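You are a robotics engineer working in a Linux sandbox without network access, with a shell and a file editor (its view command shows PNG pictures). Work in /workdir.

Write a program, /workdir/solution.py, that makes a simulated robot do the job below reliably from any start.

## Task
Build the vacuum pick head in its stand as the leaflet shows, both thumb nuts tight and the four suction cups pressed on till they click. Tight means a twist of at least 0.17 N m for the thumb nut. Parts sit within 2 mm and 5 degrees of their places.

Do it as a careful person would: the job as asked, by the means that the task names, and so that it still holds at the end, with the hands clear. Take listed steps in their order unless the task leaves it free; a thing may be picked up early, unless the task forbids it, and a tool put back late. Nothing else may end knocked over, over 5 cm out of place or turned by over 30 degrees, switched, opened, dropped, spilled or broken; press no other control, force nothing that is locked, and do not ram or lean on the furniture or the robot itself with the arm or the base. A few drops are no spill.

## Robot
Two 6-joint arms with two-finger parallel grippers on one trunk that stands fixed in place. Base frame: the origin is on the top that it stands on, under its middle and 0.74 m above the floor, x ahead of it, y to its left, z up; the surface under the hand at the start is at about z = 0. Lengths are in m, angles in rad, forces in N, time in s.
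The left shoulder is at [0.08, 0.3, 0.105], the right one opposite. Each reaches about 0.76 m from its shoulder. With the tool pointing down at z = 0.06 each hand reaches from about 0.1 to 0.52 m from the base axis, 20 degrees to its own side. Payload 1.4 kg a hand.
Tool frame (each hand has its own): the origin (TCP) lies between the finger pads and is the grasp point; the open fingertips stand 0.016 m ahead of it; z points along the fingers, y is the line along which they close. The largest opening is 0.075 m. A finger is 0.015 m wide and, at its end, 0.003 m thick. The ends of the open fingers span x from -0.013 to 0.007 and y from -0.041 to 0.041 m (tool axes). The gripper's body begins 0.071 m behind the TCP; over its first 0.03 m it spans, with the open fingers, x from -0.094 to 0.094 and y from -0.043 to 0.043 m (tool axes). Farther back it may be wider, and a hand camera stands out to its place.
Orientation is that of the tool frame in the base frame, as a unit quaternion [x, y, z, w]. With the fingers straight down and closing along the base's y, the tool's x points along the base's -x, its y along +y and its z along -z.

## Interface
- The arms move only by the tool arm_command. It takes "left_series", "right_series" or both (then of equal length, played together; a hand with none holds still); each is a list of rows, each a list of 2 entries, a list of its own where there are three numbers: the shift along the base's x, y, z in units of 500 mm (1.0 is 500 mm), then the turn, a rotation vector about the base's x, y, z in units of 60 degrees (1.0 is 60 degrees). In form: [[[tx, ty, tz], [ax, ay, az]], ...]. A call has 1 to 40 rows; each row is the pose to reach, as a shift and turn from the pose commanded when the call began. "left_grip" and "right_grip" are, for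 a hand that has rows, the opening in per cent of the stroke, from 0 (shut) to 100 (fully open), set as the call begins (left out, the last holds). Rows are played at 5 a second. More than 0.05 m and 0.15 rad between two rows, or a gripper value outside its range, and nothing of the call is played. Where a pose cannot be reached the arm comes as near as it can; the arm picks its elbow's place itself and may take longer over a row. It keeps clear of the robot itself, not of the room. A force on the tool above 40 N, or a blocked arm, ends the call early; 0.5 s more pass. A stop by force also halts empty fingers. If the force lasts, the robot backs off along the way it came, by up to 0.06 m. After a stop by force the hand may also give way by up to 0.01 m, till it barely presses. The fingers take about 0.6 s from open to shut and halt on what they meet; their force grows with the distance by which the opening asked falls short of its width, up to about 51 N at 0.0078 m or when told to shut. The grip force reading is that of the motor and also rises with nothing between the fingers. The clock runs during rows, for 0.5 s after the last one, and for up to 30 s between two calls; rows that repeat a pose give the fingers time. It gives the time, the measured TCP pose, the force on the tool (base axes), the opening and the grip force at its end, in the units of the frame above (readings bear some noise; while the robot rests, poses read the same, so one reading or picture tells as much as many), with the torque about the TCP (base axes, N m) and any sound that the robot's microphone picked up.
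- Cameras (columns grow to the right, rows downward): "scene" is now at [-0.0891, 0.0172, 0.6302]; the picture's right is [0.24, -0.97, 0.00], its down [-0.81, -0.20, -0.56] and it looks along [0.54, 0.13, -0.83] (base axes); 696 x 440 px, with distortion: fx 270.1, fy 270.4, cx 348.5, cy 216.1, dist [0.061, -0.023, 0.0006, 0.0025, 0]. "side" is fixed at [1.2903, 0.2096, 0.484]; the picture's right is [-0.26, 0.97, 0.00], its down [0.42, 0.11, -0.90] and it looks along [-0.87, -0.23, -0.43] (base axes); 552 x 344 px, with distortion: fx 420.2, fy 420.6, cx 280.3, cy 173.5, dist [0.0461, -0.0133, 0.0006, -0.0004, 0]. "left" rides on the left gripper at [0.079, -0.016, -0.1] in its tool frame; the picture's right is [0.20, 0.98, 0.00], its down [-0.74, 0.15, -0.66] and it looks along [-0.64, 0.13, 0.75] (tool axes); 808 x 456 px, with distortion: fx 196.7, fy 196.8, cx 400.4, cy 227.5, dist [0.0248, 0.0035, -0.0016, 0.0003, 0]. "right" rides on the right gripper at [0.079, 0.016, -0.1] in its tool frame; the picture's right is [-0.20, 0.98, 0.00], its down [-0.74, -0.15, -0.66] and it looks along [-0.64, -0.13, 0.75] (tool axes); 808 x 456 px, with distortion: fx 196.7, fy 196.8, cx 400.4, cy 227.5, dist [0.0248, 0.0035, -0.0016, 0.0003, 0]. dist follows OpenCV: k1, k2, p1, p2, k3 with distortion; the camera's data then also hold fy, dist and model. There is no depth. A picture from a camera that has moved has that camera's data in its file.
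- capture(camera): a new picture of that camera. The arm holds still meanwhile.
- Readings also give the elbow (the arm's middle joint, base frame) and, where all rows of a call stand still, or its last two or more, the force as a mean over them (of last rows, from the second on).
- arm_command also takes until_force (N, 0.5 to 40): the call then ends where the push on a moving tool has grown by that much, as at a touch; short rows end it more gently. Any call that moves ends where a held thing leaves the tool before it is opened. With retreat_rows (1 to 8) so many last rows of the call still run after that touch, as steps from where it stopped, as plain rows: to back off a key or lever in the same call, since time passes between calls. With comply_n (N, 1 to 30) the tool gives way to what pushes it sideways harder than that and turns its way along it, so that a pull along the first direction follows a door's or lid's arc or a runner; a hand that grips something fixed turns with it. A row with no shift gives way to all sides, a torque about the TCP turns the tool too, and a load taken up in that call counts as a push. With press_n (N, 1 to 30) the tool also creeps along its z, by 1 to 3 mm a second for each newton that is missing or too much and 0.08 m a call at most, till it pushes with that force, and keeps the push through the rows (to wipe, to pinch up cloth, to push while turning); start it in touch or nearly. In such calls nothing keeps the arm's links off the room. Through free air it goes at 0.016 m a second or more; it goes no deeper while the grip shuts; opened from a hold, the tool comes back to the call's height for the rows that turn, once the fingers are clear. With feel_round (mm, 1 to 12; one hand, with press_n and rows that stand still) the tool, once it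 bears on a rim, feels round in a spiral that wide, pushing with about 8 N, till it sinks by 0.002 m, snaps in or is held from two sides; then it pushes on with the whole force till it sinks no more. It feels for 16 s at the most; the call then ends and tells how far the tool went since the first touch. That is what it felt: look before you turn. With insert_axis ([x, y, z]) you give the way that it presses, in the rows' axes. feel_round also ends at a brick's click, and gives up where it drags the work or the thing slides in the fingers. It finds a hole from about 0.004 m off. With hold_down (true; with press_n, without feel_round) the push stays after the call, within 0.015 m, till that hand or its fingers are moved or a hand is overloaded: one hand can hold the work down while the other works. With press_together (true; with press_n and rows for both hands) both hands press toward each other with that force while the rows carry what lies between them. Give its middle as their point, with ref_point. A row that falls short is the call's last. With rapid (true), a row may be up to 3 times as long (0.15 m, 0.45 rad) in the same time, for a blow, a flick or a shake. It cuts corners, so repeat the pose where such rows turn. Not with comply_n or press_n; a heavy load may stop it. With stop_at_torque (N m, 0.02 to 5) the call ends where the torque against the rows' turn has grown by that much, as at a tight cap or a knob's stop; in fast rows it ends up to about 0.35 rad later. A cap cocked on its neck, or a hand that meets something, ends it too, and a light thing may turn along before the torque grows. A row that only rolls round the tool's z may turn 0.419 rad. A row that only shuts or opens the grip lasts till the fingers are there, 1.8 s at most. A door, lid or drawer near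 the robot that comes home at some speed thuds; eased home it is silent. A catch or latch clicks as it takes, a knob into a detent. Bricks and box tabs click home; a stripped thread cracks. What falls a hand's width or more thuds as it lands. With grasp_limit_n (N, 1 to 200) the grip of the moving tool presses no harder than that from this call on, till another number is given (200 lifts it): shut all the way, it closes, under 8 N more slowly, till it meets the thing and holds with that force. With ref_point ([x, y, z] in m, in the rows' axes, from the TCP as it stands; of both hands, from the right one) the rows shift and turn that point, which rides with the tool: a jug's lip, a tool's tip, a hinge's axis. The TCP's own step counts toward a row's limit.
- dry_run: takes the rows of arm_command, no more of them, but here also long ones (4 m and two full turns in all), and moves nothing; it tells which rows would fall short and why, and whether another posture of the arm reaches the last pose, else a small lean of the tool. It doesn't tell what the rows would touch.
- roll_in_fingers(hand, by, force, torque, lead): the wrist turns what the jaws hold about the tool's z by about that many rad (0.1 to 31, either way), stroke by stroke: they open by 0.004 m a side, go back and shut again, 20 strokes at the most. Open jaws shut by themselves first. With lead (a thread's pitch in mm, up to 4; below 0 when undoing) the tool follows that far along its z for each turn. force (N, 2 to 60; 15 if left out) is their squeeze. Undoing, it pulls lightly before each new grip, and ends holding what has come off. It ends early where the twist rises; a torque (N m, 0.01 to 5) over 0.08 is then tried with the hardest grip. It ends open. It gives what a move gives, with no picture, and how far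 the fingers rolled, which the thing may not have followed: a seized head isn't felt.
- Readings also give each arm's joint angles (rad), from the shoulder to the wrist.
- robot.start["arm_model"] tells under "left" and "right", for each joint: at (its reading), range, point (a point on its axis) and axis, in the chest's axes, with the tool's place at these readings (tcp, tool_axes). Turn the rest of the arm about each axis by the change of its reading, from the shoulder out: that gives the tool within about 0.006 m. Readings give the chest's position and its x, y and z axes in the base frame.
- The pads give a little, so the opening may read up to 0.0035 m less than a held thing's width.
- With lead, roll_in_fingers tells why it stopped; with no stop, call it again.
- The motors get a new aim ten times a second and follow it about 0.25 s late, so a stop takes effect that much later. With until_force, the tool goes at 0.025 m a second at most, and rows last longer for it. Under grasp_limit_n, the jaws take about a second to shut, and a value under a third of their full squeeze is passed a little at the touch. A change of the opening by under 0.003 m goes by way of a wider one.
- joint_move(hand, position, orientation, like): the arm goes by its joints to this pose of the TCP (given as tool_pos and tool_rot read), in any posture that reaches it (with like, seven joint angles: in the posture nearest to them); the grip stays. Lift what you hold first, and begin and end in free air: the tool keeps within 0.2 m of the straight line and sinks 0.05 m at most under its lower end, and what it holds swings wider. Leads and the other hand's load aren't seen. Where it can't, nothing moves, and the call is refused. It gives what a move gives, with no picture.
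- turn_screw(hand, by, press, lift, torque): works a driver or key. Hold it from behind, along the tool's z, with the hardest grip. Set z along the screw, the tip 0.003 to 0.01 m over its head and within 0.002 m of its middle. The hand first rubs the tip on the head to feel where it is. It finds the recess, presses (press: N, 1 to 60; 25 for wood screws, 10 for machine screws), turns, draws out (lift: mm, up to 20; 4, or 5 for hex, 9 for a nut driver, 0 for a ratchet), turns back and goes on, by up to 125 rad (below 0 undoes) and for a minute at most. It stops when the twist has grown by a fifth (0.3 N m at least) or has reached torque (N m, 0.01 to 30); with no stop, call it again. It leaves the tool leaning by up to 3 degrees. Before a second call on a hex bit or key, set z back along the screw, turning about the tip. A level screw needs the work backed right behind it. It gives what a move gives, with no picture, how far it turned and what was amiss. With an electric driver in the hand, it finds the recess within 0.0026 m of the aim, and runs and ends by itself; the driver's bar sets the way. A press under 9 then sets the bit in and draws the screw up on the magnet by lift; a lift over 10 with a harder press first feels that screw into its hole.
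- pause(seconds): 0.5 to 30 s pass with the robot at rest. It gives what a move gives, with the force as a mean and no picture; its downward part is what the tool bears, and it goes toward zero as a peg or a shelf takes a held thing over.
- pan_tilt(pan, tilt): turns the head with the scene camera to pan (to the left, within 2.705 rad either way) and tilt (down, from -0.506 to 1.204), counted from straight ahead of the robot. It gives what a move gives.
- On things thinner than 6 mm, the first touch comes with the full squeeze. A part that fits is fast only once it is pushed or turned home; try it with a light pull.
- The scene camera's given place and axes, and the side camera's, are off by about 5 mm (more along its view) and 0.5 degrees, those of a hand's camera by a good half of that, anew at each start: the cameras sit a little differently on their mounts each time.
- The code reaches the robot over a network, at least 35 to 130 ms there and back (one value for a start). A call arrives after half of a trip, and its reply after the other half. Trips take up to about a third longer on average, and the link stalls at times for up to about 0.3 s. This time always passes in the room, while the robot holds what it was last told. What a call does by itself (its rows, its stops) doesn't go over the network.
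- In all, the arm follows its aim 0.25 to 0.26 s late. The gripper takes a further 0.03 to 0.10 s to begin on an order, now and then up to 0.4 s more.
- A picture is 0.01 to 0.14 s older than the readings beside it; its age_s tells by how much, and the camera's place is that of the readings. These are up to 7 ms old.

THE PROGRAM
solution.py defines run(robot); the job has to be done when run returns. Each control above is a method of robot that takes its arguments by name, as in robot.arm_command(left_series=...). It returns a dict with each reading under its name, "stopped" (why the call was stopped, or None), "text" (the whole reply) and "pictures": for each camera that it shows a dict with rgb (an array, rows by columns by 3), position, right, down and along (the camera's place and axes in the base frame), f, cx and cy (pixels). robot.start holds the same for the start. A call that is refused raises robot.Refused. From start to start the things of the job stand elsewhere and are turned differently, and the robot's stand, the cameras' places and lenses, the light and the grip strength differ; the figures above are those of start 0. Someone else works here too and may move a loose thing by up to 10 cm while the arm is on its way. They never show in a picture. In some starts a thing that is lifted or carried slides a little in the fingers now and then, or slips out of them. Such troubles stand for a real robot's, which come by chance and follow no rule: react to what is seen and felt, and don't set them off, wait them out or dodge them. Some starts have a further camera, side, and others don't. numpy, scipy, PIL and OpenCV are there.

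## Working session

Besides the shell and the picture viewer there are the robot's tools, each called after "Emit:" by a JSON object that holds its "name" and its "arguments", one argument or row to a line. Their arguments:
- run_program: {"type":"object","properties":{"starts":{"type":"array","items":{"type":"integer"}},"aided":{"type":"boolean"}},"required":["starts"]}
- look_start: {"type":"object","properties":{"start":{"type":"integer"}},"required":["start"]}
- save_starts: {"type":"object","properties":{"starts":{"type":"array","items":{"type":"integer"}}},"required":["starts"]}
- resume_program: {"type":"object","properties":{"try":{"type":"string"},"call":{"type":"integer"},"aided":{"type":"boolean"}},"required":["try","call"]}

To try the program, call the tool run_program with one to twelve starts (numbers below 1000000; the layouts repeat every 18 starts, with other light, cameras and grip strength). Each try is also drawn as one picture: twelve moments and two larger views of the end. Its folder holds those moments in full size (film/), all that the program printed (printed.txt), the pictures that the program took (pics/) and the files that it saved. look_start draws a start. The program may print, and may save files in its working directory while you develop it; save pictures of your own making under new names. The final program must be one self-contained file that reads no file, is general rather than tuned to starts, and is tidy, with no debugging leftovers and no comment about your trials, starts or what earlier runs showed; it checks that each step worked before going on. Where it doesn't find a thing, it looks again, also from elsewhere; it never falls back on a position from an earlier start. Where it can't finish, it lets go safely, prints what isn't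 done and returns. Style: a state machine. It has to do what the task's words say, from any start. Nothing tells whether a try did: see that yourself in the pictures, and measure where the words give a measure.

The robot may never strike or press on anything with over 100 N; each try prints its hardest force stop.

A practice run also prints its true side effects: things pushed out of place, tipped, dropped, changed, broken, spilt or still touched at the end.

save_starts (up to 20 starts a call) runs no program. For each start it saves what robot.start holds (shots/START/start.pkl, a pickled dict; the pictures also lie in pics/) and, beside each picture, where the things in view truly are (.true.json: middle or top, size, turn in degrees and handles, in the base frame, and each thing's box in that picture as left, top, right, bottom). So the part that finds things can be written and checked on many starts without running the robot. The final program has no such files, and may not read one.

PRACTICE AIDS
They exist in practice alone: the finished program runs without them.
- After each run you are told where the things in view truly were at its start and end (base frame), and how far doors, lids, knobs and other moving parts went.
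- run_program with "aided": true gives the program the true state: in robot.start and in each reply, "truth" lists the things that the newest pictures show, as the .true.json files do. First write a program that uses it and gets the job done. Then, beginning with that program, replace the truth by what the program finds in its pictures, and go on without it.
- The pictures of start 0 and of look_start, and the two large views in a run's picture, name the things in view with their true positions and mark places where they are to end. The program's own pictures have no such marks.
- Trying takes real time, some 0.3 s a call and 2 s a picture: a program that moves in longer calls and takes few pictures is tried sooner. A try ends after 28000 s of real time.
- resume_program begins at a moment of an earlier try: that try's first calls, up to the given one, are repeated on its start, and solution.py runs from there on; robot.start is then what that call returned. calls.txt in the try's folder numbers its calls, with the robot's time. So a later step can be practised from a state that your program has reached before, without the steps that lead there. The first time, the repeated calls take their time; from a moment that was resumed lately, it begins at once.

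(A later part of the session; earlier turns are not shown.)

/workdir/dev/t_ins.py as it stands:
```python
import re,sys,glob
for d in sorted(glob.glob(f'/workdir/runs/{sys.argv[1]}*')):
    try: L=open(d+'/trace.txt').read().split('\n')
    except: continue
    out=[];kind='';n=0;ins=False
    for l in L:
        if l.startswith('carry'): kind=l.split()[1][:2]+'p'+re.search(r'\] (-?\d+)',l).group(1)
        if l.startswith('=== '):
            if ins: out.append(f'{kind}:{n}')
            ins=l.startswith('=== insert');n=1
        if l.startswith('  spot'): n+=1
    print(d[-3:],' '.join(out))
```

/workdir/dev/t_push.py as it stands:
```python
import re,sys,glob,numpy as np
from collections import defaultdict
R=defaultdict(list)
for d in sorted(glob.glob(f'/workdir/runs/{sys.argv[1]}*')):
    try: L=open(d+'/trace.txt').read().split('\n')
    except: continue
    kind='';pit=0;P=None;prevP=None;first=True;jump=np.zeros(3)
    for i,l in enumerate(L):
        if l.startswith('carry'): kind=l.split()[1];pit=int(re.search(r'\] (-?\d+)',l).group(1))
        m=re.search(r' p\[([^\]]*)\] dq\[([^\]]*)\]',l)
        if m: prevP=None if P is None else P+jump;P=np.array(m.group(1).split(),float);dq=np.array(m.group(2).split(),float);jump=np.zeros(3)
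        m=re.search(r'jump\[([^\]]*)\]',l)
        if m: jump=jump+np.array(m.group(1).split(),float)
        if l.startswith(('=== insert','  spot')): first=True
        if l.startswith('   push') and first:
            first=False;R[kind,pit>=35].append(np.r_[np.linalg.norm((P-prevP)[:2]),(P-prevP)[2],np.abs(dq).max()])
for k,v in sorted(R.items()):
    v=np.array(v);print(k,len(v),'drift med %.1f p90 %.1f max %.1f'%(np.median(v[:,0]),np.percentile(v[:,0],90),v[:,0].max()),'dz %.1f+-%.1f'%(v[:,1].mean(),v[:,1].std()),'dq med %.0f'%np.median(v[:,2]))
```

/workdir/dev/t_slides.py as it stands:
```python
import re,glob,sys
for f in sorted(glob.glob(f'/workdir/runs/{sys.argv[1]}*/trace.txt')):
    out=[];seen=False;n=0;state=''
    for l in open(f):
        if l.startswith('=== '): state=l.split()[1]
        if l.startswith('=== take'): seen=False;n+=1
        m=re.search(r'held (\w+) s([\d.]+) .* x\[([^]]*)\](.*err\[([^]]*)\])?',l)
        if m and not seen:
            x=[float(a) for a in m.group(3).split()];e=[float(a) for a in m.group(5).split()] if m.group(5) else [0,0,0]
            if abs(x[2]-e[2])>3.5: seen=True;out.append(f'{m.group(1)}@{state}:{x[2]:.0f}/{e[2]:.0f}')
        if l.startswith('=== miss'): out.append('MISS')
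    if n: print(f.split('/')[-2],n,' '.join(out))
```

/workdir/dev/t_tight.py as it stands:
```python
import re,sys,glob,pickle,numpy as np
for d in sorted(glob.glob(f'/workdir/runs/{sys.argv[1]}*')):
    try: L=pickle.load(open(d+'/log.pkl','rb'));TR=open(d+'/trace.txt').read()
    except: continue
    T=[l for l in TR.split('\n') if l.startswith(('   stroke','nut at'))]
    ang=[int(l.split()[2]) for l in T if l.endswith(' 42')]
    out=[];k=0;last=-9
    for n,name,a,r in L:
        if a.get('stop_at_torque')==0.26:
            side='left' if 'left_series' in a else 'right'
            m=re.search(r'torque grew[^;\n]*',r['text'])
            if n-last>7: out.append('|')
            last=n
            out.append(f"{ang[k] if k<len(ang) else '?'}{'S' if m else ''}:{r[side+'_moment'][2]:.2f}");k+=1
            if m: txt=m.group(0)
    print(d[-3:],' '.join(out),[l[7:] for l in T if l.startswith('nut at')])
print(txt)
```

Emit:
{"name": "run_program", "arguments": {
  "starts": [216,217,218,219,220,221,222,223,225,226,227,232],
  "aided": true
}}

```text
start 216: the program ran to its end; ended at 2672 s after 1438 calls; force stops 0; side effects: none; picture: runs/028_start216/film.png
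truly, at the start (base frame, m): vacuum bar middle [0.77, 0.018, 0.045], turned -180.0 degrees; keeper plate middle [0.71, 0.205, 0.018], turned -144.0 degrees; cup stem middle [0.291, -0.096, 0.036], turned -160.0 degrees; cup stem middle [0.244, -0.113, 0.036], turned -160.0 degrees; cup stem middle [0.197, -0.13, 0.036], turned -160.0 degrees; cup stem middle [0.15, -0.147, 0.036], turned -160.0 degrees; suction cup middle [0.274, 0.011, 0.021], turned -167.0 degrees; suction cup middle [0.226, -0.001, 0.021], turned -167.0 degrees; suction cup middle [0.177, -0.012, 0.021], turned -167.0 degrees; suction cup middle [0.128, -0.023, 0.021], turned -167.0 degrees; thumb nut middle [0.312, 0.145, 0.008], turned -114.0 degrees; thumb nut middle [0.208, 0.099, 0.008], turned -52.0 degrees; stem block middle [0.221, -0.121, 0.01], turned -160.0 degrees; leaflet middle [0.595, -0.322, 0.133], turned 180.0 degrees; peg board middle [0.201, -0.006, 0.008], turned -167.0 degrees; plate rest middle [0.71, 0.205, 0.007], turned -144.0 degrees
truly, at the end (base frame, m): vacuum bar middle [0.52, 0.055, 0.056], turned 180.0 degrees; keeper plate middle [0.519, 0.056, 0.075], turned 180.0 degrees; cup stem middle [0.472, 0.055, 0.083], turned -124.0 degrees; cup stem middle [0.504, 0.055, 0.083], turned -124.0 degrees; cup stem middle [0.535, 0.055, 0.083], turned -124.0 degrees; cup stem middle [0.567, 0.055, 0.082], turned -101.0 degrees; suction cup middle [0.472, 0.055, 0.114], turned -134.0 degrees; suction cup middle [0.504, 0.055, 0.114], turned -135.0 degrees; suction cup middle [0.535, 0.055, 0.114], turned -124.0 degrees; suction cup middle [0.567, 0.055, 0.114], turned -104.0 degrees; thumb nut middle [0.608, 0.055, 0.087], turned 176.0 degrees; thumb nut middle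 [0.432, 0.055, 0.087], turned -22.0 degrees; stem block middle [0.22, -0.12, 0.01], turned -160.0 degrees; peg board middle [0.2, -0.002, 0.008], turned -167.0 degrees; leaflet middle [0.595, -0.322, 0.133], turned 180.0 degrees
insert: the plate doesn't go into its seat
insert: the plate doesn't go into its seat
insert: the plate doesn't go into its seat
bring: stopped in row 10 (left hand): the held thing left the tool; the commanded pose is now the measured one
=== END None #1438 t2672 real5535

start 217: the simulator could not run this start; take another

start 218: the program ran to its end; ended at 1413 s after 603 calls; force stops 0; side effects: none; picture: runs/028_start218/film.png
truly, at the start (base frame, m): vacuum bar middle [0.7, 0.446, 0.045], turned -152.0 degrees; keeper plate middle [0.6, 0.55, 0.018], turned -97.0 degrees; cup stem middle [0.368, 0.058, 0.036], turned -120.0 degrees; cup stem middle [0.343, 0.014, 0.036], turned -120.0 degrees; cup stem middle [0.318, -0.029, 0.036], turned -120.0 degrees; cup stem middle [0.293, -0.072, 0.036], turned -120.0 degrees; suction cup middle [0.31, 0.102, 0.021], turned -137.0 degrees; suction cup middle [0.274, 0.067, 0.021], turned -137.0 degrees; suction cup middle [0.237, 0.033, 0.021], turned -137.0 degrees; suction cup middle [0.201, -0.001, 0.021], turned -137.0 degrees; thumb nut middle [0.122, 0.228, 0.008], turned -36.0 degrees; thumb nut middle [0.137, -0.027, 0.008], turned -67.0 degrees; peg board middle [0.255, 0.05, 0.008], turned -137.0 degrees; stem block middle [0.331, -0.007, 0.01], turned -120.0 degrees; plate rest middle [0.6, 0.55, 0.007], turned -97.0 degrees; bar rest middle [0.7, 0.446, 0.017], turned -152.0 degrees
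truly, at the end (base frame, m): vacuum bar middle [0.4, 0.265, 0.056], turned -135.0 degrees; keeper plate middle [0.399, 0.266, 0.075], turned -135.0 degrees; cup stem middle [0.366, 0.232, 0.083], turned -34.0 degrees; cup stem middle [0.388, 0.254, 0.083], turned -34.0 degrees; cup stem middle [0.411, 0.276, 0.083], turned -41.0 degrees; cup stem middle [0.433, 0.299, 0.082], turned -60.0 degrees; suction cup middle [0.366, 0.232, 0.114], turned -61.0 degrees; suction cup middle [0.388, 0.254, 0.114], turned -47.0 degrees; suction cup middle [0.411, 0.276, 0.114], turned -43.0 degrees; suction cup middle [0.433, 0.299, 0.114], turned -72.0 degrees; thumb nut middle [0.462, 0.327, 0.087], turned -1.0 degrees; thumb nut middle [0.337, 0.203, 0.087], turned 39.0 degrees; stem block middle [0.331, -0.007, 0.01], turned -120.0 degrees; peg board middle [0.254, 0.051, 0.008], turned -137.0 degrees
approach: the plate isn't where it was thought to be
approach: no free way
=== END None #603 t1413 real3278

start 219: the program ran to its end; ended at 1307 s after 526 calls; force stops 0; side effects: none; picture: runs/028_start219/film.png
truly, at the start (base frame, m): vacuum bar middle [0.654, 0.398, 0.045], turned -149.0 degrees; keeper plate middle [0.521, 0.525, 0.018], turned -113.0 degrees; cup stem middle [0.388, 0.082, 0.036], turned -118.0 degrees; cup stem middle [0.365, 0.038, 0.036], turned -118.0 degrees; cup stem middle [0.341, -0.006, 0.036], turned -118.0 degrees; cup stem middle [0.318, -0.051, 0.036], turned -118.0 degrees; suction cup middle [0.27, 0.085, 0.021], turned -141.0 degrees; suction cup middle [0.231, 0.053, 0.021], turned -141.0 degrees; suction cup middle [0.193, 0.021, 0.021], turned -141.0 degrees; suction cup middle [0.154,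 -0.01, 0.021], turned -141.0 degrees; thumb nut middle [0.13, 0.152, 0.008], turned -64.0 degrees; thumb nut middle [0.048, 0.134, 0.008], turned -30.0 degrees; plate rest middle [0.521, 0.525, 0.007], turned -113.0 degrees; bar rest middle [0.654, 0.398, 0.017], turned -149.0 degrees; stem block middle [0.353, 0.016, 0.01], turned -118.0 degrees; leaflet middle [0.639, 0.064, 0.133], turned -135.0 degrees
truly, at the end (base frame, m): vacuum bar middle [0.399, 0.265, 0.056], turned -135.0 degrees; keeper plate middle [0.398, 0.266, 0.075], turned -135.0 degrees; cup stem middle [0.365, 0.232, 0.083], turned -46.0 degrees; cup stem middle [0.387, 0.254, 0.083], turned -35.0 degrees; cup stem middle [0.41, 0.276, 0.083], turned -34.0 degrees; cup stem middle [0.432, 0.299, 0.082], turned -63.0 degrees; suction cup middle [0.365, 0.232, 0.114], turned -58.0 degrees; suction cup middle [0.387, 0.254, 0.114], turned -52.0 degrees; suction cup middle [0.41, 0.276, 0.114], turned -49.0 degrees; suction cup middle [0.432, 0.299, 0.114], turned -66.0 degrees; thumb nut middle [0.461, 0.327, 0.087], turned -113.0 degrees; thumb nut middle [0.337, 0.203, 0.087], turned 72.0 degrees; peg board middle [0.211, 0.038, 0.008], turned -140.0 degrees; stem block middle [0.353, 0.016, 0.01], turned -117.0 degrees
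=== END None #526 t1307 real2963

start 220: the program ran to its end; ended at 1199 s after 516 calls; force stops 0; side effects: none; picture: runs/028_start220/film.png
truly, at the start (base frame, m): vacuum bar middle [0.629, 0.34, 0.045], turned -159.0 degrees; keeper plate middle [0.496, 0.544, 0.018], turned -156.0 degrees; cup stem middle [0.379, 0.061, 0.036], turned -140.0 degrees; cup stem middle [0.341, 0.029, 0.036], turned -140.0 degrees; cup stem middle [0.303, -0.004, 0.036], turned -140.0 degrees; cup stem middle [0.264, -0.036, 0.036], turned -140.0 degrees; suction cup middle [0.278, 0.124, 0.021], turned -124.0 degrees; suction cup middle [0.25, 0.082, 0.021], turned -124.0 degrees; suction cup middle [0.223, 0.041, 0.021], turned -124.0 degrees; suction cup middle [0.195, -0.001, 0.021], turned -124.0 degrees; thumb nut middle [0.217, 0.183, 0.008], turned -81.0 degrees; thumb nut middle [0.048, 0.138, 0.008], turned -29.0 degrees; bar rest middle [0.629, 0.34, 0.017], turned -159.0 degrees; plate rest middle [0.496, 0.544, 0.007], turned -156.0 degrees; peg board middle [0.237, 0.062, 0.008], turned -124.0 degrees; stem block middle [0.322, 0.013, 0.01], turned -140.0 degrees
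truly, at the end (base frame, m): vacuum bar middle [0.399, 0.265, 0.056], turned -135.0 degrees; keeper plate middle [0.399, 0.265, 0.075], turned -135.0 degrees; cup stem middle [0.365, 0.231, 0.083], turned -97.0 degrees; cup stem middle [0.388, 0.254, 0.083], turned -56.0 degrees; cup stem middle [0.41, 0.276, 0.083], turned -64.0 degrees; cup stem middle [0.433, 0.299, 0.082], turned -92.0 degrees; suction cup middle [0.365, 0.231, 0.114], turned -60.0 degrees; suction cup middle [0.388, 0.254, 0.114], turned -43.0 degrees; suction cup middle [0.41, 0.276, 0.114], turned -40.0 degrees; suction cup middle [0.433, 0.299, 0.114], turned -58.0 degrees; thumb nut middle [0.462, 0.327, 0.087], turned -127.0 degrees; thumb nut middle [0.337, 0.203, 0.087], turned 2.0 degrees; stem block middle [0.322, 0.012, 0.01], turned -140.0 degrees; peg board middle [0.237, 0.063, 0.008], turned -124.0 degrees
=== END None #516 t1199 real2770

start 221: the program ran to its end; ended at 1385 s after 609 calls; force stops 0; side effects: none; picture: runs/028_start221/film.png
truly, at the start (base frame, m): vacuum bar middle [0.67, 0.365, 0.045], turned -158.0 degrees; keeper plate middle [0.51, 0.501, 0.018], turned -118.0 degrees; cup stem middle [0.394, 0.047, 0.036], turned -146.0 degrees; cup stem middle [0.353, 0.019, 0.036], turned -146.0 degrees; cup stem middle [0.311, -0.009, 0.036], turned -146.0 degrees; cup stem middle [0.27, -0.037, 0.036], turned -146.0 degrees; suction cup middle [0.279, 0.111, 0.021], turned -142.0 degrees; suction cup middle [0.239, 0.08, 0.021], turned -142.0 degrees; suction cup middle [0.2, 0.049, 0.021], turned -142.0 degrees; suction cup middle [0.161, 0.018, 0.021], turned -142.0 degrees; thumb nut middle [0.174, 0.108, 0.008], turned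 -33.0 degrees; thumb nut middle [0.083, 0.059, 0.008], turned -43.0 degrees; plate rest middle [0.51, 0.501, 0.007], turned -118.0 degrees; bar rest middle [0.67, 0.365, 0.017], turned -158.0 degrees; peg board middle [0.22, 0.065, 0.008], turned -142.0 degrees; stem block middle [0.332, 0.005, 0.01], turned -146.0 degrees
truly, at the end (base frame, m): vacuum bar middle [0.4, 0.265, 0.056], turned -135.0 degrees; keeper plate middle [0.4, 0.266, 0.075], turned -136.0 degrees; cup stem middle [0.366, 0.232, 0.083], turned -81.0 degrees; cup stem middle [0.389, 0.254, 0.083], turned -79.0 degrees; cup stem middle [0.411, 0.277, 0.083], turned -69.0 degrees; cup stem middle [0.433, 0.299, 0.082], turned -90.0 degrees; suction cup middle [0.366, 0.232, 0.114], turned 147.0 degrees; suction cup middle [0.389, 0.254, 0.114], turned -59.0 degrees; suction cup middle [0.411, 0.277, 0.114], turned -54.0 degrees; suction cup middle [0.433, 0.299, 0.114], turned -70.0 degrees; thumb nut middle [0.462, 0.327, 0.087], turned -45.0 degrees; thumb nut middle [0.337, 0.203, 0.087], turned 85.0 degrees; stem block middle [0.333, 0.005, 0.01], turned -146.0 degrees; peg board middle [0.22, 0.065, 0.008], turned -142.0 degrees
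press: the cup doesn't click
press: the cup doesn't click
=== END None #609 t1385 real3210

start 222: the simulator could not run this start; take another

start 223: the program ran to its end; ended at 1352 s after 544 calls; force stops 0; side effects: none; picture: runs/028_start223/film.png
truly, at the start (base frame, m): vacuum bar middle [0.623, 0.506, 0.045], turned -111.0 degrees; keeper plate middle [0.513, 0.629, 0.018], turned -154.0 degrees; cup stem middle [0.269, 0.042, 0.036], turned -151.0 degrees; cup stem middle [0.225, 0.018, 0.036], turned -151.0 degrees; cup stem middle [0.181, -0.006, 0.036], turned -151.0 degrees; cup stem middle [0.137, -0.03, 0.036], turned -151.0 degrees; suction cup middle [0.19, 0.16, 0.021], turned -138.0 degrees; suction cup middle [0.153, 0.126, 0.021], turned -138.0 degrees; suction cup middle [0.116, 0.093, 0.021], turned -138.0 degrees; suction cup middle [0.079, 0.059, 0.021], turned -138.0 degrees; thumb nut middle [0.094, 0.189, 0.008], turned -72.0 degrees; thumb nut middle [-0.013, 0.222, 0.008], turned -52.0 degrees; leaflet middle [0.453, 0.014, 0.133], turned -135.0 degrees; stem block middle [0.203, 0.006, 0.01], turned -151.0 degrees; bar rest middle [0.623, 0.506, 0.017], turned -111.0 degrees; peg board middle [0.135, 0.109, 0.008], turned -138.0 degrees
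truly, at the end (base frame, m): vacuum bar middle [0.329, 0.336, 0.056], turned -135.0 degrees; keeper plate middle [0.328, 0.336, 0.075], turned -135.0 degrees; cup stem middle [0.295, 0.302, 0.083], turned -70.0 degrees; cup stem middle [0.317, 0.325, 0.083], turned -67.0 degrees; cup stem middle [0.34, 0.347, 0.083], turned -54.0 degrees; cup stem middle [0.362, 0.369, 0.082], turned -62.0 degrees; suction cup middle [0.295, 0.302, 0.114], turned -90.0 degrees; suction cup middle [0.317, 0.325, 0.114], turned 20.0 degrees; suction cup middle [0.34, 0.347, 0.114], turned -54.0 degrees; suction cup middle [0.362, 0.369, 0.114], turned 10.0 degrees; thumb nut middle [0.266, 0.274, 0.087], turned -137.0 degrees; thumb nut middle [0.391, 0.398, 0.087], turned -146.0 degrees; stem block middle [0.203, 0.006, 0.01], turned -151.0 degrees; leaflet middle [0.453, 0.014, 0.133], turned -135.0 degrees; peg board middle [0.134, 0.11, 0.008], turned -138.0 degrees
=== END None #544 t1352 real3191

start 225: the program ran to its end; ended at 854 s after 346 calls; force stops 0; side effects: none; picture: runs/028_start225/film.png
truly, at the start (base frame, m): vacuum bar middle [0.377, 0.284, 0.045], turned -91.0 degrees; keeper plate middle [0.233, 0.31, 0.018], turned -93.0 degrees; cup stem middle [0.298, -0.146, 0.036], turned -81.0 degrees; cup stem middle [0.306, -0.196, 0.036], turned -81.0 degrees; cup stem middle [0.315, -0.245, 0.036], turned -81.0 degrees; cup stem middle [0.323, -0.294, 0.036], turned -81.0 degrees; suction cup middle [0.23, -0.203, 0.021], turned -101.0 degrees; suction cup middle [0.221, -0.252, 0.021], turned -101.0 degrees; suction cup middle [0.211, -0.301, 0.021], turned -101.0 degrees; suction cup middle [0.202, -0.35, 0.021], turned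 -101.0 degrees; thumb nut middle [0.136, -0.106, 0.008], turned 31.0 degrees; thumb nut middle [0.03, -0.183, 0.008], turned 2.0 degrees; bar rest middle [0.377, 0.284, 0.017], turned -91.0 degrees; stem block middle [0.31, -0.22, 0.01], turned -81.0 degrees; plate rest middle [0.233, 0.31, 0.007], turned -93.0 degrees; peg board middle [0.216, -0.277, 0.008], turned -101.0 degrees
truly, at the end (base frame, m): vacuum bar middle [0.195, 0.07, 0.056], turned 90.0 degrees; keeper plate middle [0.195, 0.069, 0.075], turned 90.0 degrees; cup stem middle [0.195, 0.022, 0.083], turned -27.0 degrees; cup stem middle [0.195, 0.054, 0.083], turned -24.0 degrees; cup stem middle [0.195, 0.085, 0.083], turned -13.0 degrees; cup stem middle [0.195, 0.117, 0.083], turned -10.0 degrees; suction cup middle [0.23, -0.203, 0.021], turned -101.0 degrees; suction cup middle [0.221, -0.252, 0.021], turned -101.0 degrees; suction cup middle [0.211, -0.301, 0.021], turned -101.0 degrees; suction cup middle [0.202, -0.35, 0.021], turned -101.0 degrees; thumb nut middle [0.195, -0.018, 0.088], turned -96.0 degrees; thumb nut middle [-0.02, -0.116, 0.012], turned 18.0 degrees; peg board middle [0.216, -0.277, 0.008], turned -101.0 degrees; stem block middle [0.311, -0.22, 0.01], turned -81.0 degrees; plate rest middle [0.233, 0.31, 0.007], turned -93.0 degrees; leaflet middle [0.546, -0.041, 0.133], turned -88.0 degrees
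approach: the arm can't get there
bring: no free way
bring: no free way
bring: the nut can't be brought to its seat as it is held
bring: the nut can't be brought to its seat as it is held
bring: the nut can't be brought to its seat as it is held
bring: the nut can't be brought to its seat as it is held
bring: the nut can't be brought to its seat as it is held
bring: the nut can't be brought to its seat as it is held
bring: the nut can't be brought to its seat as it is held
Not done: 1 nut to fit, 4 cup to fit, 2 nut to tighten
=== END None #346 t854 real2071

start 226: the program ran to its end; ended at 1635 s after 770 calls; force stops 0; side effects: none; picture: runs/028_start226/film.png
truly, at the start (base frame, m): vacuum bar middle [0.751, -0.025, 0.045], turned -169.0 degrees; keeper plate middle [0.744, 0.188, 0.018], turned -141.0 degrees; cup stem middle [0.255, -0.124, 0.036], turned 153.0 degrees; cup stem middle [0.211, -0.101, 0.036], turned 153.0 degrees; cup stem middle [0.166, -0.079, 0.036], turned 153.0 degrees; cup stem middle [0.121, -0.056, 0.036], turned 153.0 degrees; suction cup middle [0.303, 0.042, 0.021], turned -173.0 degrees; suction cup middle [0.253, 0.036, 0.021], turned -173.0 degrees; suction cup middle [0.203, 0.03, 0.021], turned -173.0 degrees; suction cup middle [0.154, 0.024, 0.021], turned -173.0 degrees; thumb nut middle [0.37, 0.207, 0.008], turned -115.0 degrees; thumb nut middle [0.255, 0.097, 0.008], turned -127.0 degrees; leaflet middle [0.604, -0.319, 0.133], turned -175.0 degrees; stem block middle [0.188, -0.09, 0.01], turned 153.0 degrees; peg board middle [0.228, 0.033, 0.008], turned -173.0 degrees; plate rest middle [0.744, 0.188, 0.007], turned -141.0 degrees
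truly, at the end (base frame, m): vacuum bar middle [0.52, 0.055, 0.056], turned 180.0 degrees; keeper plate middle [0.52, 0.056, 0.075], turned 180.0 degrees; cup stem middle [0.568, 0.055, 0.082], turned -123.0 degrees; cup stem middle [0.536, 0.055, 0.083], turned -141.0 degrees; cup stem middle [0.504, 0.055, 0.083], turned -124.0 degrees; cup stem middle [0.472, 0.055, 0.083], turned -146.0 degrees; suction cup middle [0.472, 0.055, 0.114], turned -158.0 degrees; suction cup middle [0.504, 0.055, 0.114], turned -149.0 degrees; suction cup middle [0.536, 0.055, 0.114], turned -140.0 degrees; suction cup middle [0.568, 0.055, 0.114], turned -108.0 degrees; thumb nut middle [0.608, 0.055, 0.087], turned 173.0 degrees; thumb nut middle [0.432, 0.055, 0.087], turned -108.0 degrees; stem block middle [0.189, -0.09, 0.01], turned 153.0 degrees; peg board middle [0.228, 0.034, 0.008], turned -173.0 degrees; leaflet middle [0.604, -0.319, 0.133], turned -175.0 degrees
=== END None #770 t1635 real3819

start 227: the program ran to its end; ended at 1508 s after 689 calls; force stops 0; side effects: none; picture: runs/028_start227/film.png
truly, at the start (base frame, m): vacuum bar middle [0.739, 0.022, 0.045], turned 144.0 degrees; keeper plate middle [0.694, 0.201, 0.018], turned 148.0 degrees; cup stem middle [0.209, -0.094, 0.036], turned 174.0 degrees; cup stem middle [0.16, -0.089, 0.036], turned 174.0 degrees; cup stem middle [0.11, -0.084, 0.036], turned 174.0 degrees; cup stem middle [0.06, -0.079, 0.036], turned 174.0 degrees; suction cup middle [0.333, -0.004, 0.021], turned 156.0 degrees; suction cup middle [0.288, 0.017, 0.021], turned 156.0 degrees; suction cup middle [0.242, 0.037, 0.021], turned 156.0 degrees; suction cup middle [0.197, 0.058, 0.021],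 turned 156.0 degrees; thumb nut middle [0.223, 0.239, 0.008], turned -129.0 degrees; thumb nut middle [0.11, 0.071, 0.008], turned -122.0 degrees; leaflet middle [0.528, -0.225, 0.133], turned -177.0 degrees; peg board middle [0.265, 0.027, 0.008], turned 156.0 degrees; plate rest middle [0.694, 0.201, 0.007], turned 148.0 degrees; stem block middle [0.135, -0.086, 0.01], turned 174.0 degrees
truly, at the end (base frame, m): vacuum bar middle [0.47, 0.105, 0.056], turned 180.0 degrees; keeper plate middle [0.471, 0.106, 0.075], turned 180.0 degrees; cup stem middle [0.518, 0.105, 0.082], turned -124.0 degrees; cup stem middle [0.486, 0.105, 0.083], turned -125.0 degrees; cup stem middle [0.454, 0.105, 0.083], turned -121.0 degrees; cup stem middle [0.423, 0.105, 0.083], turned -94.0 degrees; suction cup middle [0.518, 0.105, 0.114], turned 170.0 degrees; suction cup middle [0.486, 0.105, 0.114], turned 172.0 degrees; suction cup middle [0.454, 0.105, 0.114], turned -164.0 degrees; suction cup middle [0.423, 0.105, 0.114], turned -164.0 degrees; thumb nut middle [0.558, 0.105, 0.087], turned 86.0 degrees; thumb nut middle [0.382, 0.105, 0.087], turned -72.0 degrees; stem block middle [0.134, -0.086, 0.01], turned 174.0 degrees; leaflet middle [0.528, -0.225, 0.133], turned -177.0 degrees; peg board middle [0.265, 0.028, 0.008], turned 155.0 degrees
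take: the stem isn't where it was thought to be
screw: the fingers don't come round the nut
screw: the fingers don't come round the nut
=== END None #689 t1508 real3317

start 232: the program ran to its end; ended at 1405 s after 599 calls; force stops 0; side effects: none; picture: runs/028_start232/film.png
truly, at the start (base frame, m): vacuum bar middle [0.776, 0.012, 0.045], turned 176.0 degrees; keeper plate middle [0.639, 0.191, 0.018], turned 153.0 degrees; cup stem middle [0.344, -0.021, 0.036], turned -161.0 degrees; cup stem middle [0.296, -0.037, 0.036], turned -161.0 degrees; cup stem middle [0.249, -0.053, 0.036], turned -161.0 degrees; cup stem middle [0.202, -0.07, 0.036], turned -161.0 degrees; suction cup middle [0.274, 0.082, 0.021], turned -174.0 degrees; suction cup middle [0.225, 0.077, 0.021], turned -174.0 degrees; suction cup middle [0.175, 0.072, 0.021], turned -174.0 degrees; suction cup middle [0.125, 0.066, 0.021], turned -174.0 degrees; thumb nut middle [0.295, 0.232, 0.008], turned -66.0 degrees; thumb nut middle [0.237, 0.158, 0.008], turned -89.0 degrees; plate rest middle [0.639, 0.191, 0.007], turned 153.0 degrees; leaflet middle [0.581, -0.233, 0.133], turned 179.0 degrees; stem block middle [0.273, -0.045, 0.01], turned -161.0 degrees; peg board middle [0.2, 0.074, 0.008], turned -174.0 degrees
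truly, at the end (base frame, m): vacuum bar middle [0.47, 0.105, 0.056], turned 180.0 degrees; keeper plate middle [0.47, 0.105, 0.075], turned 180.0 degrees; cup stem middle [0.422, 0.105, 0.082], turned -132.0 degrees; cup stem middle [0.454, 0.105, 0.082], turned -132.0 degrees; cup stem middle [0.486, 0.105, 0.082], turned -124.0 degrees; cup stem middle [0.517, 0.105, 0.082], turned -116.0 degrees; suction cup middle [0.422, 0.105, 0.114], turned -146.0 degrees; suction cup middle [0.454, 0.105, 0.114], turned -137.0 degrees; suction cup middle [0.486, 0.105, 0.114], turned -167.0 degrees; suction cup middle [0.517, 0.105, 0.114], turned -152.0 degrees; thumb nut middle [0.382, 0.105, 0.087], turned -107.0 degrees; thumb nut middle [0.558, 0.105, 0.087], turned -175.0 degrees; stem block middle [0.272, -0.045, 0.01], turned -161.0 degrees; leaflet middle [0.581, -0.233, 0.133], turned 179.0 degrees; peg board middle [0.201, 0.077, 0.008], turned -174.0 degrees
=== END None #599 t1404 real2934
```

```bash
cd /workdir/dev; ls /workdir/runs | grep 028; python3 t_ins.py 028; python3 t_push.py 028; python3 t_tight.py 028; python3 t_slides.py 028; grep -h "^strokes" /workdir/runs/028_start2{16,26,27,32}/trace.txt
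```

```text
028_start216
028_start218
028_start219
028_start220
028_start221
028_start223
028_start225
028_start226
028_start227
028_start232
216 bap62:1 stp45:1 stp40:1 stp40:1 stp30:1 plp50:9 plp50:9 plp50:9 plp50:1 plp40:1 nup25:1 nup45:1 cup45:1 cup45:1 cup40:1 cup35:1
218 bap50:1 stp20:1 stp20:1 stp15:4 stp15:1 plp40:1 nup10:1 nup-10:1 cup15:1 cup10:1 cup10:2 cup10:1
219 bap45:1 stp20:1 stp20:1 stp20:1 stp20:1 plp30:1 nup10:1 nup10:1 cup15:1 cup15:2 cup10:1 cup10:1
220 bap40:1 stp20:1 stp20:1 stp20:1 stp30:1 plp25:1 nup10:1 nup15:1 cup15:1 cup15:1 cup10:1 cup10:1
221 bap45:1 stp20:1 stp20:1 stp25:1 stp20:1 plp25:1 nup30:1 nup15:1 cup15:1 cup15:1 cup10:1 cup10:1 cup10:1 cup10:2
223 bap25:1 stp10:1 stp20:1 stp25:1 stp30:1 plp35:1 nup-10:1 nup-20:1 cup30:2 cup10:1 cup10:1 cup10:1
225 bap10:1 stp25:1 stp25:1 stp20:1 stp15:1 plp10:1 nup10:1
226 bap62:1 stp45:1 stp45:1 stp45:1 stp35:1 plp53:1 nup30:1 nup50:1 cup50:3 cup45:1 cup40:3 cup40:1
227 bap56:1 stp40:1 stp35:1 stp30:1 stp15:2 plp50:1 nup10:1 nup40:1 cup35:2 cup30:2 cup25:1 cup20:1
232 bap65:1 stp35:1 stp35:1 stp35:1 stp30:1 plp40:1 nup10:1 nup35:1 cup35:1 cup30:1 cup25:1 cup25:1
('bar', False) 2 drift med 0.9 p90 1.3 max 1.5 dz -3.9+-0.4 dq med 22
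('bar', True) 8 drift med 1.2 p90 1.6 max 1.6 dz -4.4+-1.2 dq med 15
('cup', False) 33 drift med 0.5 p90 1.6 max 1.7 dz -4.3+-1.3 dq med 14
('cup', True) 15 drift med 0.4 p90 1.2 max 2.2 dz -3.5+-1.9 dq med 8
('nut', False) 15 drift med 0.5 p90 1.6 max 2.1 dz -3.7+-1.1 dq med 11
('nut', True) 4 drift med 0.7 p90 0.7 max 0.8 dz -5.2+-1.6 dq med 10
('plate', False) 4 drift med 0.7 p90 1.4 max 1.6 dz -5.9+-0.3 dq med 24
('plate', True) 31 drift med 1.2 p90 2.0 max 2.4 dz -4.9+-1.7 dq med 13
('stem', False) 32 drift med 0.5 p90 1.3 max 1.7 dz -4.0+-1.1 dq med 12
('stem', True) 12 drift med 0.8 p90 1.5 max 1.7 dz -4.7+-1.6 dq med 10
216 | 39:0.12 40:0.10 40:0.11 40:0.15 39:0.13 31S:-0.02 2S:-0.10 | 59:0.21 59:0.26 47S:-0.16 2S:-0.13 ['0.75', '-0.11', '0.32']
218 | 60:0.13 60:0.07 60:0.13 55S:-0.04 1S:-0.16 | 59:0.21 58:0.29 10S:-0.13 21S:-0.03 7S:-0.04 ['0.69', '-0.1', '0.7']
219 | 60:0.11 55S:-0.02 4S:-0.06 | 59:0.15 59:0.21 59:0.29 58:0.33 15S:-0.18 6S:0.03 ['0.69', '0.24', '0.89']
220 | 60:0.10 60:0.08 42S:-0.06 4S:-0.16 | 58:0.28 7S:-0.02 8S:-0.02 ['0.69', '0.25', '0.58']
221 | 60:0.09 60:0.09 59:0.14 60:0.11 58:0.26 8S:-0.03 9S:-0.04 10S:-0.20 10S:-0.15 | 49S:-0.04 15S:-0.03 1S:-0.14 ['0.71', '-0.17', '0.43']
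223 | 60:0.10 60:0.08 60:0.10 41S:-0.05 16S:0.02 2S:-0.22 | 59:0.25 58:0.32 2S:-0.16 2S:-0.08 ['0.75', '-0.02', '0.66']
225  ['0.83']
226 | 39:0.10 40:0.12 40:0.14 40:0.14 40:0.11 8S:-0.02 12S:-0.05 40:0.12 39:0.14 38S:-0.07 4S:-0.24 | 59:0.14 58:0.30 29S:-0.03 3S:-0.27 ['0.64', '0.03', '0.17']
227 | 60:0.10 60:0.11 60:0.12 60:0.13 42S:0.03 13S:0.06 15S:-0.04 15S:0.01 | 59:0.20 59:0.30 20S:-0.13 56S:-0.14 1S:-0.16 ['0.68', '-0.43', '0.13']
232 | 60:0.13 59:0.10 51S:-0.08 3S:-0.12 | 58:0.42 1S:-0.19 2S:-0.21 ['0.75', '0.25', '0.54']
torque grew by the amount asked
028_start216 14 MISS
028_start218 12 
028_start219 12 
028_start220 12 
028_start221 12 plate@insert:-1/3
028_start223 12 
028_start225 8 plate@insert:-3/0
028_start226 12 
028_start227 12 stem@take:0/20
028_start232 12 
strokes left 20 52 -118 -28 0.041
strokes left 45 -18 -58 -18 0.034
strokes left 20 52 -118 -28 0.041
strokes left 25 41 -109 -34 0.041
strokes left 50 -20 -60 -20 0.034
strokes left 25 41 -109 -34 0.041
strokes left 10 53 -117 -2 0.034
strokes left 35 23 -67 -17 0.034
strokes left 35 23 -67 -52 0.034
strokes left 35 23 -67 18 0.034
strokes left 10 53 -117 -2 0.041
strokes left 10 58 -112 -2 0.041
strokes left 35 23 -67 -17 0.034
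strokes left 10 58 -112 -2 0.041
```

```bash
cd /workdir/dev; n=$(grep -n "carry nut" /workdir/runs/028_start225/trace.txt | sed -n 2p | cut -d: -f1); sed -n "$n,\$p" /workdir/runs/028_start225/trace.txt | grep -v "miss\[" | cut -c1-230 | head -90
```

```text
carry nut right 7.36 [0. 0. 6.] -20 1.1 True Carry 7.4
=== approach #287 t674 real1708
  #289 t716 l n52 p[4.3 606.1 201.6] dq[-2901 -401 167 -58 46 233] lag[-8 -19 13 -13 -3 -9] F[0 6 4] w40.7
  #290 arm_command !! None ["right hand out of reach, approached as far as the arm can: row 30 (row 30: the arm would meet the robot's body; short by 0.011 m and 0.0 rad)"]
approach: the arm can't get there
=== recover #290 t723 real1753
=== withdraw #291 t724 real1753
  #292 t725 r n1 p[36.9 -163.9 54.9] dq[0 0 0 0 0 0] lag[1 1 -0 1 -2 2] F[0 -0 0] w35.7
  #293 t726 r n2 p[36.9 -163.9 54.9] dq[0 0 0 0 0 0] lag[1 1 -0 1 -2 2] F[0 0 0] w35.7 {'grasp_limit_n': 200}
  #294 t728 r n8 p[37.2 -164.7 94.0] dq[-6 -49 -111 166 3 -7] lag[-5 -15 -15 12 9 -8] F[-0 1 -3] w35.7
=== survey #294 t728 real1757
  #295 t736 r n33 p[213.7 -301.2 203.3] dq[-1668 -683 -79 -116 39 -85] lag[-6 -5 13 -17 2 -1] F[1 -2 4] w35.7
  board 1.63 [ 0.218 -0.276] 79
  nut 1.55 [ 0.033 -0.182] 0
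=== choose #296 t736 real1769
carry nut right 7.23 [0. 0. 6.] -25 1.2 True Carry 7.2
=== approach #296 t736 real1907
  #298 t777 r n45 p[-9.1 -162.3 81.6] dq[2292 774 67 84 147 -344] lag[-1 12 4 -7 12 -7] F[1 -1 2] w35.7
  #299 LOOK r True sup0.87 z5.1 jump[-2.1 2.6 -2.5][0.6 0.0 0.2] nu0.9 cpu0.6
      sees nut s0.91 at[32.2 -184.7 0.0] up[0.0 0.0] yaw0.0 x[-1.2 -2.7 0.0 0.0 0.0 0.3] true[30 -183 8] yaw2.0 tilt0 err[2.2 -1.7 0.0]
  #300 t779 r n7 p[16.0 -176.9 41.6] dq[-43 -36 212 -172 16 -27] lag[-8 -14 7 -10 13 -12] F[-4 3 -1] w35.7
  #301 LOOK r True sup0.81 z1.9 jump[-0.8 1.1 -0.6][0.2 0.0 0.2] nu1.0 cpu0.5
      sees nut s0.96 at[32.2 -184.7 0.0] up[0.0 0.0] yaw0.0 x[-1.2 -2.7 0.0 0.0 0.0 0.5] true[30 -183 8] yaw2.0 tilt0 err[2.2 -1.7 0.0]
  #302 t781 r n2 p[17.0 -176.3 39.6] dq[-8 13 1 0 -1 -1] lag[-5 16 5 -8 12 -8] F[0 -2 2] w35.7
      nudge[-1.5 0.9 3.1] -> [0.4 0.2 1.8] [-0.7 -0.7 -0.4]
  #303 t782 r n5 p[26.6 -182.1 20.0] dq[-14 -9 92 -103 9 -21] lag[-9 -17 10 -10 13 -11] F[-4 4 -1] w35.7
  #304 LOOK r True sup0.75 z1.6 jump[-0.3 0.8 -0.6][0.1 -0.0 0.0] nu0.9 cpu0.4
      sees nut s0.87 at[32.2 -184.7 0.0] up[0.0 0.0] yaw0.0 x[-1.2 -2.7 0.0 0.0 0.0 0.6] true[30 -183 8] yaw2.0 tilt0 err[2.2 -1.7 0.0]
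  #305 t784 r n2 p[28.0 -182.4 18.5] dq[-6 11 1 1 -1 4] lag[-6 12 5 -9 12 11] F[1 -1 2] w35.7
      nudge[-1.1 1.0 0.5] -> [0.7 -0.3 -0.4] [-0.6 -0.6 -0.3]
=== take #305 t784 real1956
  #306 t786 r n4 p[28.1 -182.9 18.5] dq[2 2 -0 1 1 7] lag[-7 10 5 -10 11 5] F[1 -1 4] w22.7 {'grasp_limit_n': 30}
  #307 LOOK r True sup0.75 z2.2 jump[-0.3 0.4 -0.2][0.1 -0.0 -0.2] nu0.8 cpu0.6
      sees nut s0.84 at[32.2 -184.7 0.0] up[0.0 0.0] yaw0.0 x[-1.3 -2.7 0.0 0.0 0.0 0.7] true[30 -183 8] yaw1.0 tilt0 err[2.2 -1.7 0.0]
  #308 t788 r n6 p[14.4 -174.9 43.0] dq[26 -3 -113 120 -17 25] lag[7 3 -13 19 -8 13] F[3 -1 -2] w22.7
  #309 LOOK r True sup0.82 z1.5 jump[-0.5 0.6 -0.4][0.1 0.0 -0.1] nu1.0 cpu0.6
      held nut s0.98 at[18.2 -176.7 25.0] up[0.2 0.2] yaw-0.3 x[0.1 0.1 0.7 2.3 1.2 0.1] true[16 -175 32] yaw1.0 tilt0 err[2.3 -1.7 1.0]
=== bring #309 t788 real1968
bring: no free way
=== recover #309 t788 real1972
  #310 t794 r n6 p[14.4 -174.5 67.9] dq[-6 -49 -61 107 0 -5] lag[-2 -13 -13 18 5 -8] F[-1 -1 -4] w22.7
  #311 LOOK r True sup0.87 z3.4 jump[-0.3 0.9 -1.5][-0.0 -0.1 0.1] nu1.0 cpu0.6
      held nut s0.98 at[18.5 -176.0 49.1] up[0.5 -0.3] yaw-0.2 x[0.1 0.1 1.0 10.2 7.6 0.0] true[16 -175 57] yaw1.0 tilt0 err[2.6 -1.0 0.1]
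=== bring #311 t794 real1982
bring: no free way
=== recover #311 t794 real1984
  #312 t800 r n6 p[15.3 -174.1 91.6] dq[-3 -39 -65 103 1 -5] lag[-4 -11 -17 20 14 -7] F[-1 -0 -4] w22.7
  #313 LOOK r True sup0.88 z3.2 jump[-0.4 0.6 -0.7][0.1 0.0 0.1] nu1.0 cpu0.9
      held nut s0.96 at[18.9 -175.4 71.4] up[1.1 -0.9] yaw-0.0 x[-0.1 0.5 -1.2 21.9 16.2 0.2] true[17 -174 81] yaw1.0 tilt0 err[2.1 -1.5 -1.6]
=== bring #313 t800 real1994
bring: the nut can't be brought to its seat as it is held
=== recover #313 t800 real1994
  #314 t803 r n8 p[15.4 -172.9 115.1] dq[10 -63 -58 77 11 6] lag[7 -15 -14 17 15 11] F[-0 0 -3] w22.7
  #315 LOOK r True sup0.92 z2.5 jump[-0.1 0.4 -0.5][0.2 -0.1 -0.2] nu1.0 cpu1.0
      held nut s0.96 at[19.0 -173.5 95.0] up[2.4 -3.8] yaw0.4 x[-0.2 0.7 -1.2 31.3 23.4 0.2] true[17 -173 105] yaw2.0 tilt2 err[2.3 -1.0 -2.0]
=== bring #315 t803 real2001
bring: the nut can't be brought to its seat as it is held
=== recover #315 t803 real2001
  #316 t806 r n8 p[6.5 -162.6 131.6] dq[14 -65 -61 4 11 9] lag[4 -12 -18 15 15 9] F[0 -0 -3] w22.7
  #317 LOOK r True sup0.90 z1.4 jump[-0.1 0.3 -0.4][0.0 -0.1 -0.1] nu1.0 cpu1.0
      held nut s0.96 at[8.8 -161.1 111.8] up[6.5 -10.1] yaw1.5 x[-0.3 0.7 -0.8 39.6 28.8 0.1] true[8 -161 121] yaw2.0 tilt9 err[1.7 -1.5 -1.4]
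=== bring #317 t806 real2008
bring: the nut can't be brought to its seat as it is held
=== recover #317 t806 real2008
  #318 t810 r n8 p[-1.1 -153.1 151.4] dq[8 -65 -66 4 9 8] lag[8 -13 -15 13 17 7] F[0 0 -4] w22.7
  #319 LOOK r True sup0.91 z1.5 jump[-0.0 0.3 -0.4][-0.0 -0.3 -0.0] nu1.0 cpu1.0
      held nut s0.96 at[-0.1 -149.7 132.0] up[10.6 -16.1] yaw2.7 x[-0.3 0.7 -0.5 43.8 33.1 0.1] true[-1 -151 140] yaw3.0 tilt17 err[2.4 -0.9 -0.5]
=== bring #319 t810 real2015
bring: the nut can't be brought to its seat as it is held
=== recover #319 t810 real2015
  #320 t813 r n8 p[-7.6 -146.1 174.0] dq[13 -61 -70 8 11 5] lag[4 -16 -13 5 16 8] F[0 1 -4] w22.7
  #321 LOOK r True sup0.92 z1.8 jump[0.1 -0.2 -0.2][-0.1 -0.2 -0.1] nu1.0 cpu0.9
      held nut s0.98 at[-7.7 -141.3 155.2] up[14.4 -21.3] yaw4.5 x[-0.4 0.7 -0.5 45.1 32.2 -0.0] true[-8 -143 163] yaw5.0 tilt24 err[2.3 -1.3 -0.6]
=== bring #321 t813 real2022
bring: the nut can't be brought to its seat as it is held
=== recover #321 t813 real2022
  #322 LOOK r True sup0.92 z0.8 jump[-0.1 -0.1 0.1][0.0 0.0 0.0] nu1.0 cpu0.9
      held nut s0.98 at[-7.8 -141.3 155.4] up[14.4 -21.5] yaw4.5 x[-0.3 0.7 -0.4 46.6 31.5 -0.1] true[-8 -143 163] yaw5.0 tilt24 err[2.2 -1.3 -0.5]
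=== bring #322 t813 real2026
bring: the nut can't be brought to its seat as it is held
=== recover #322 t813 real2026
  #323 LOOK r True sup0.92 z1.0 jump[-0.1 0.0 0.0][0.0 0.0 0.0] nu1.0 cpu0.8
      held nut s0.98 at[-7.9 -141.3 155.4] up[14.3 -21.5] yaw4.5 x[-0.3 0.7 -0.3 47.6 30.8 -0.1] true[-8 -143 163] yaw5.0 tilt24 err[2.1 -1.3 -0.4]
=== bring #323 t813 real2030
bring: the nut can't be brought to its seat as it is held
=== give_up #323 t813 real2030
  #324 t818 r n4 p[-7.3 -146.9 166.3] dq[4 -8 36 -28 -0 3] lag[3 -10 10 -6 13 6] F[-2 4 3] w22.7
  #325 t820 r n4 p[-6.8 -148.3 158.3] dq[4 -10 39 -29 1 2] lag[2 -8 6 -5 13 7] F[-2 4 2] w22.7
  #326 t821 r n4 p[-7.0 -149.4 150.6] dq[5 -7 36 -28 -0 3] lag[0 -9 9 -5 13 6] F[-2 4 3] w22.7
  #327 t822 r n4 p[-7.2 -150.2 142.4] dq[4 -5 36 -30 1 6] lag[2 -10 8 -3 12 3] F[-1 4 2] w22.7
```

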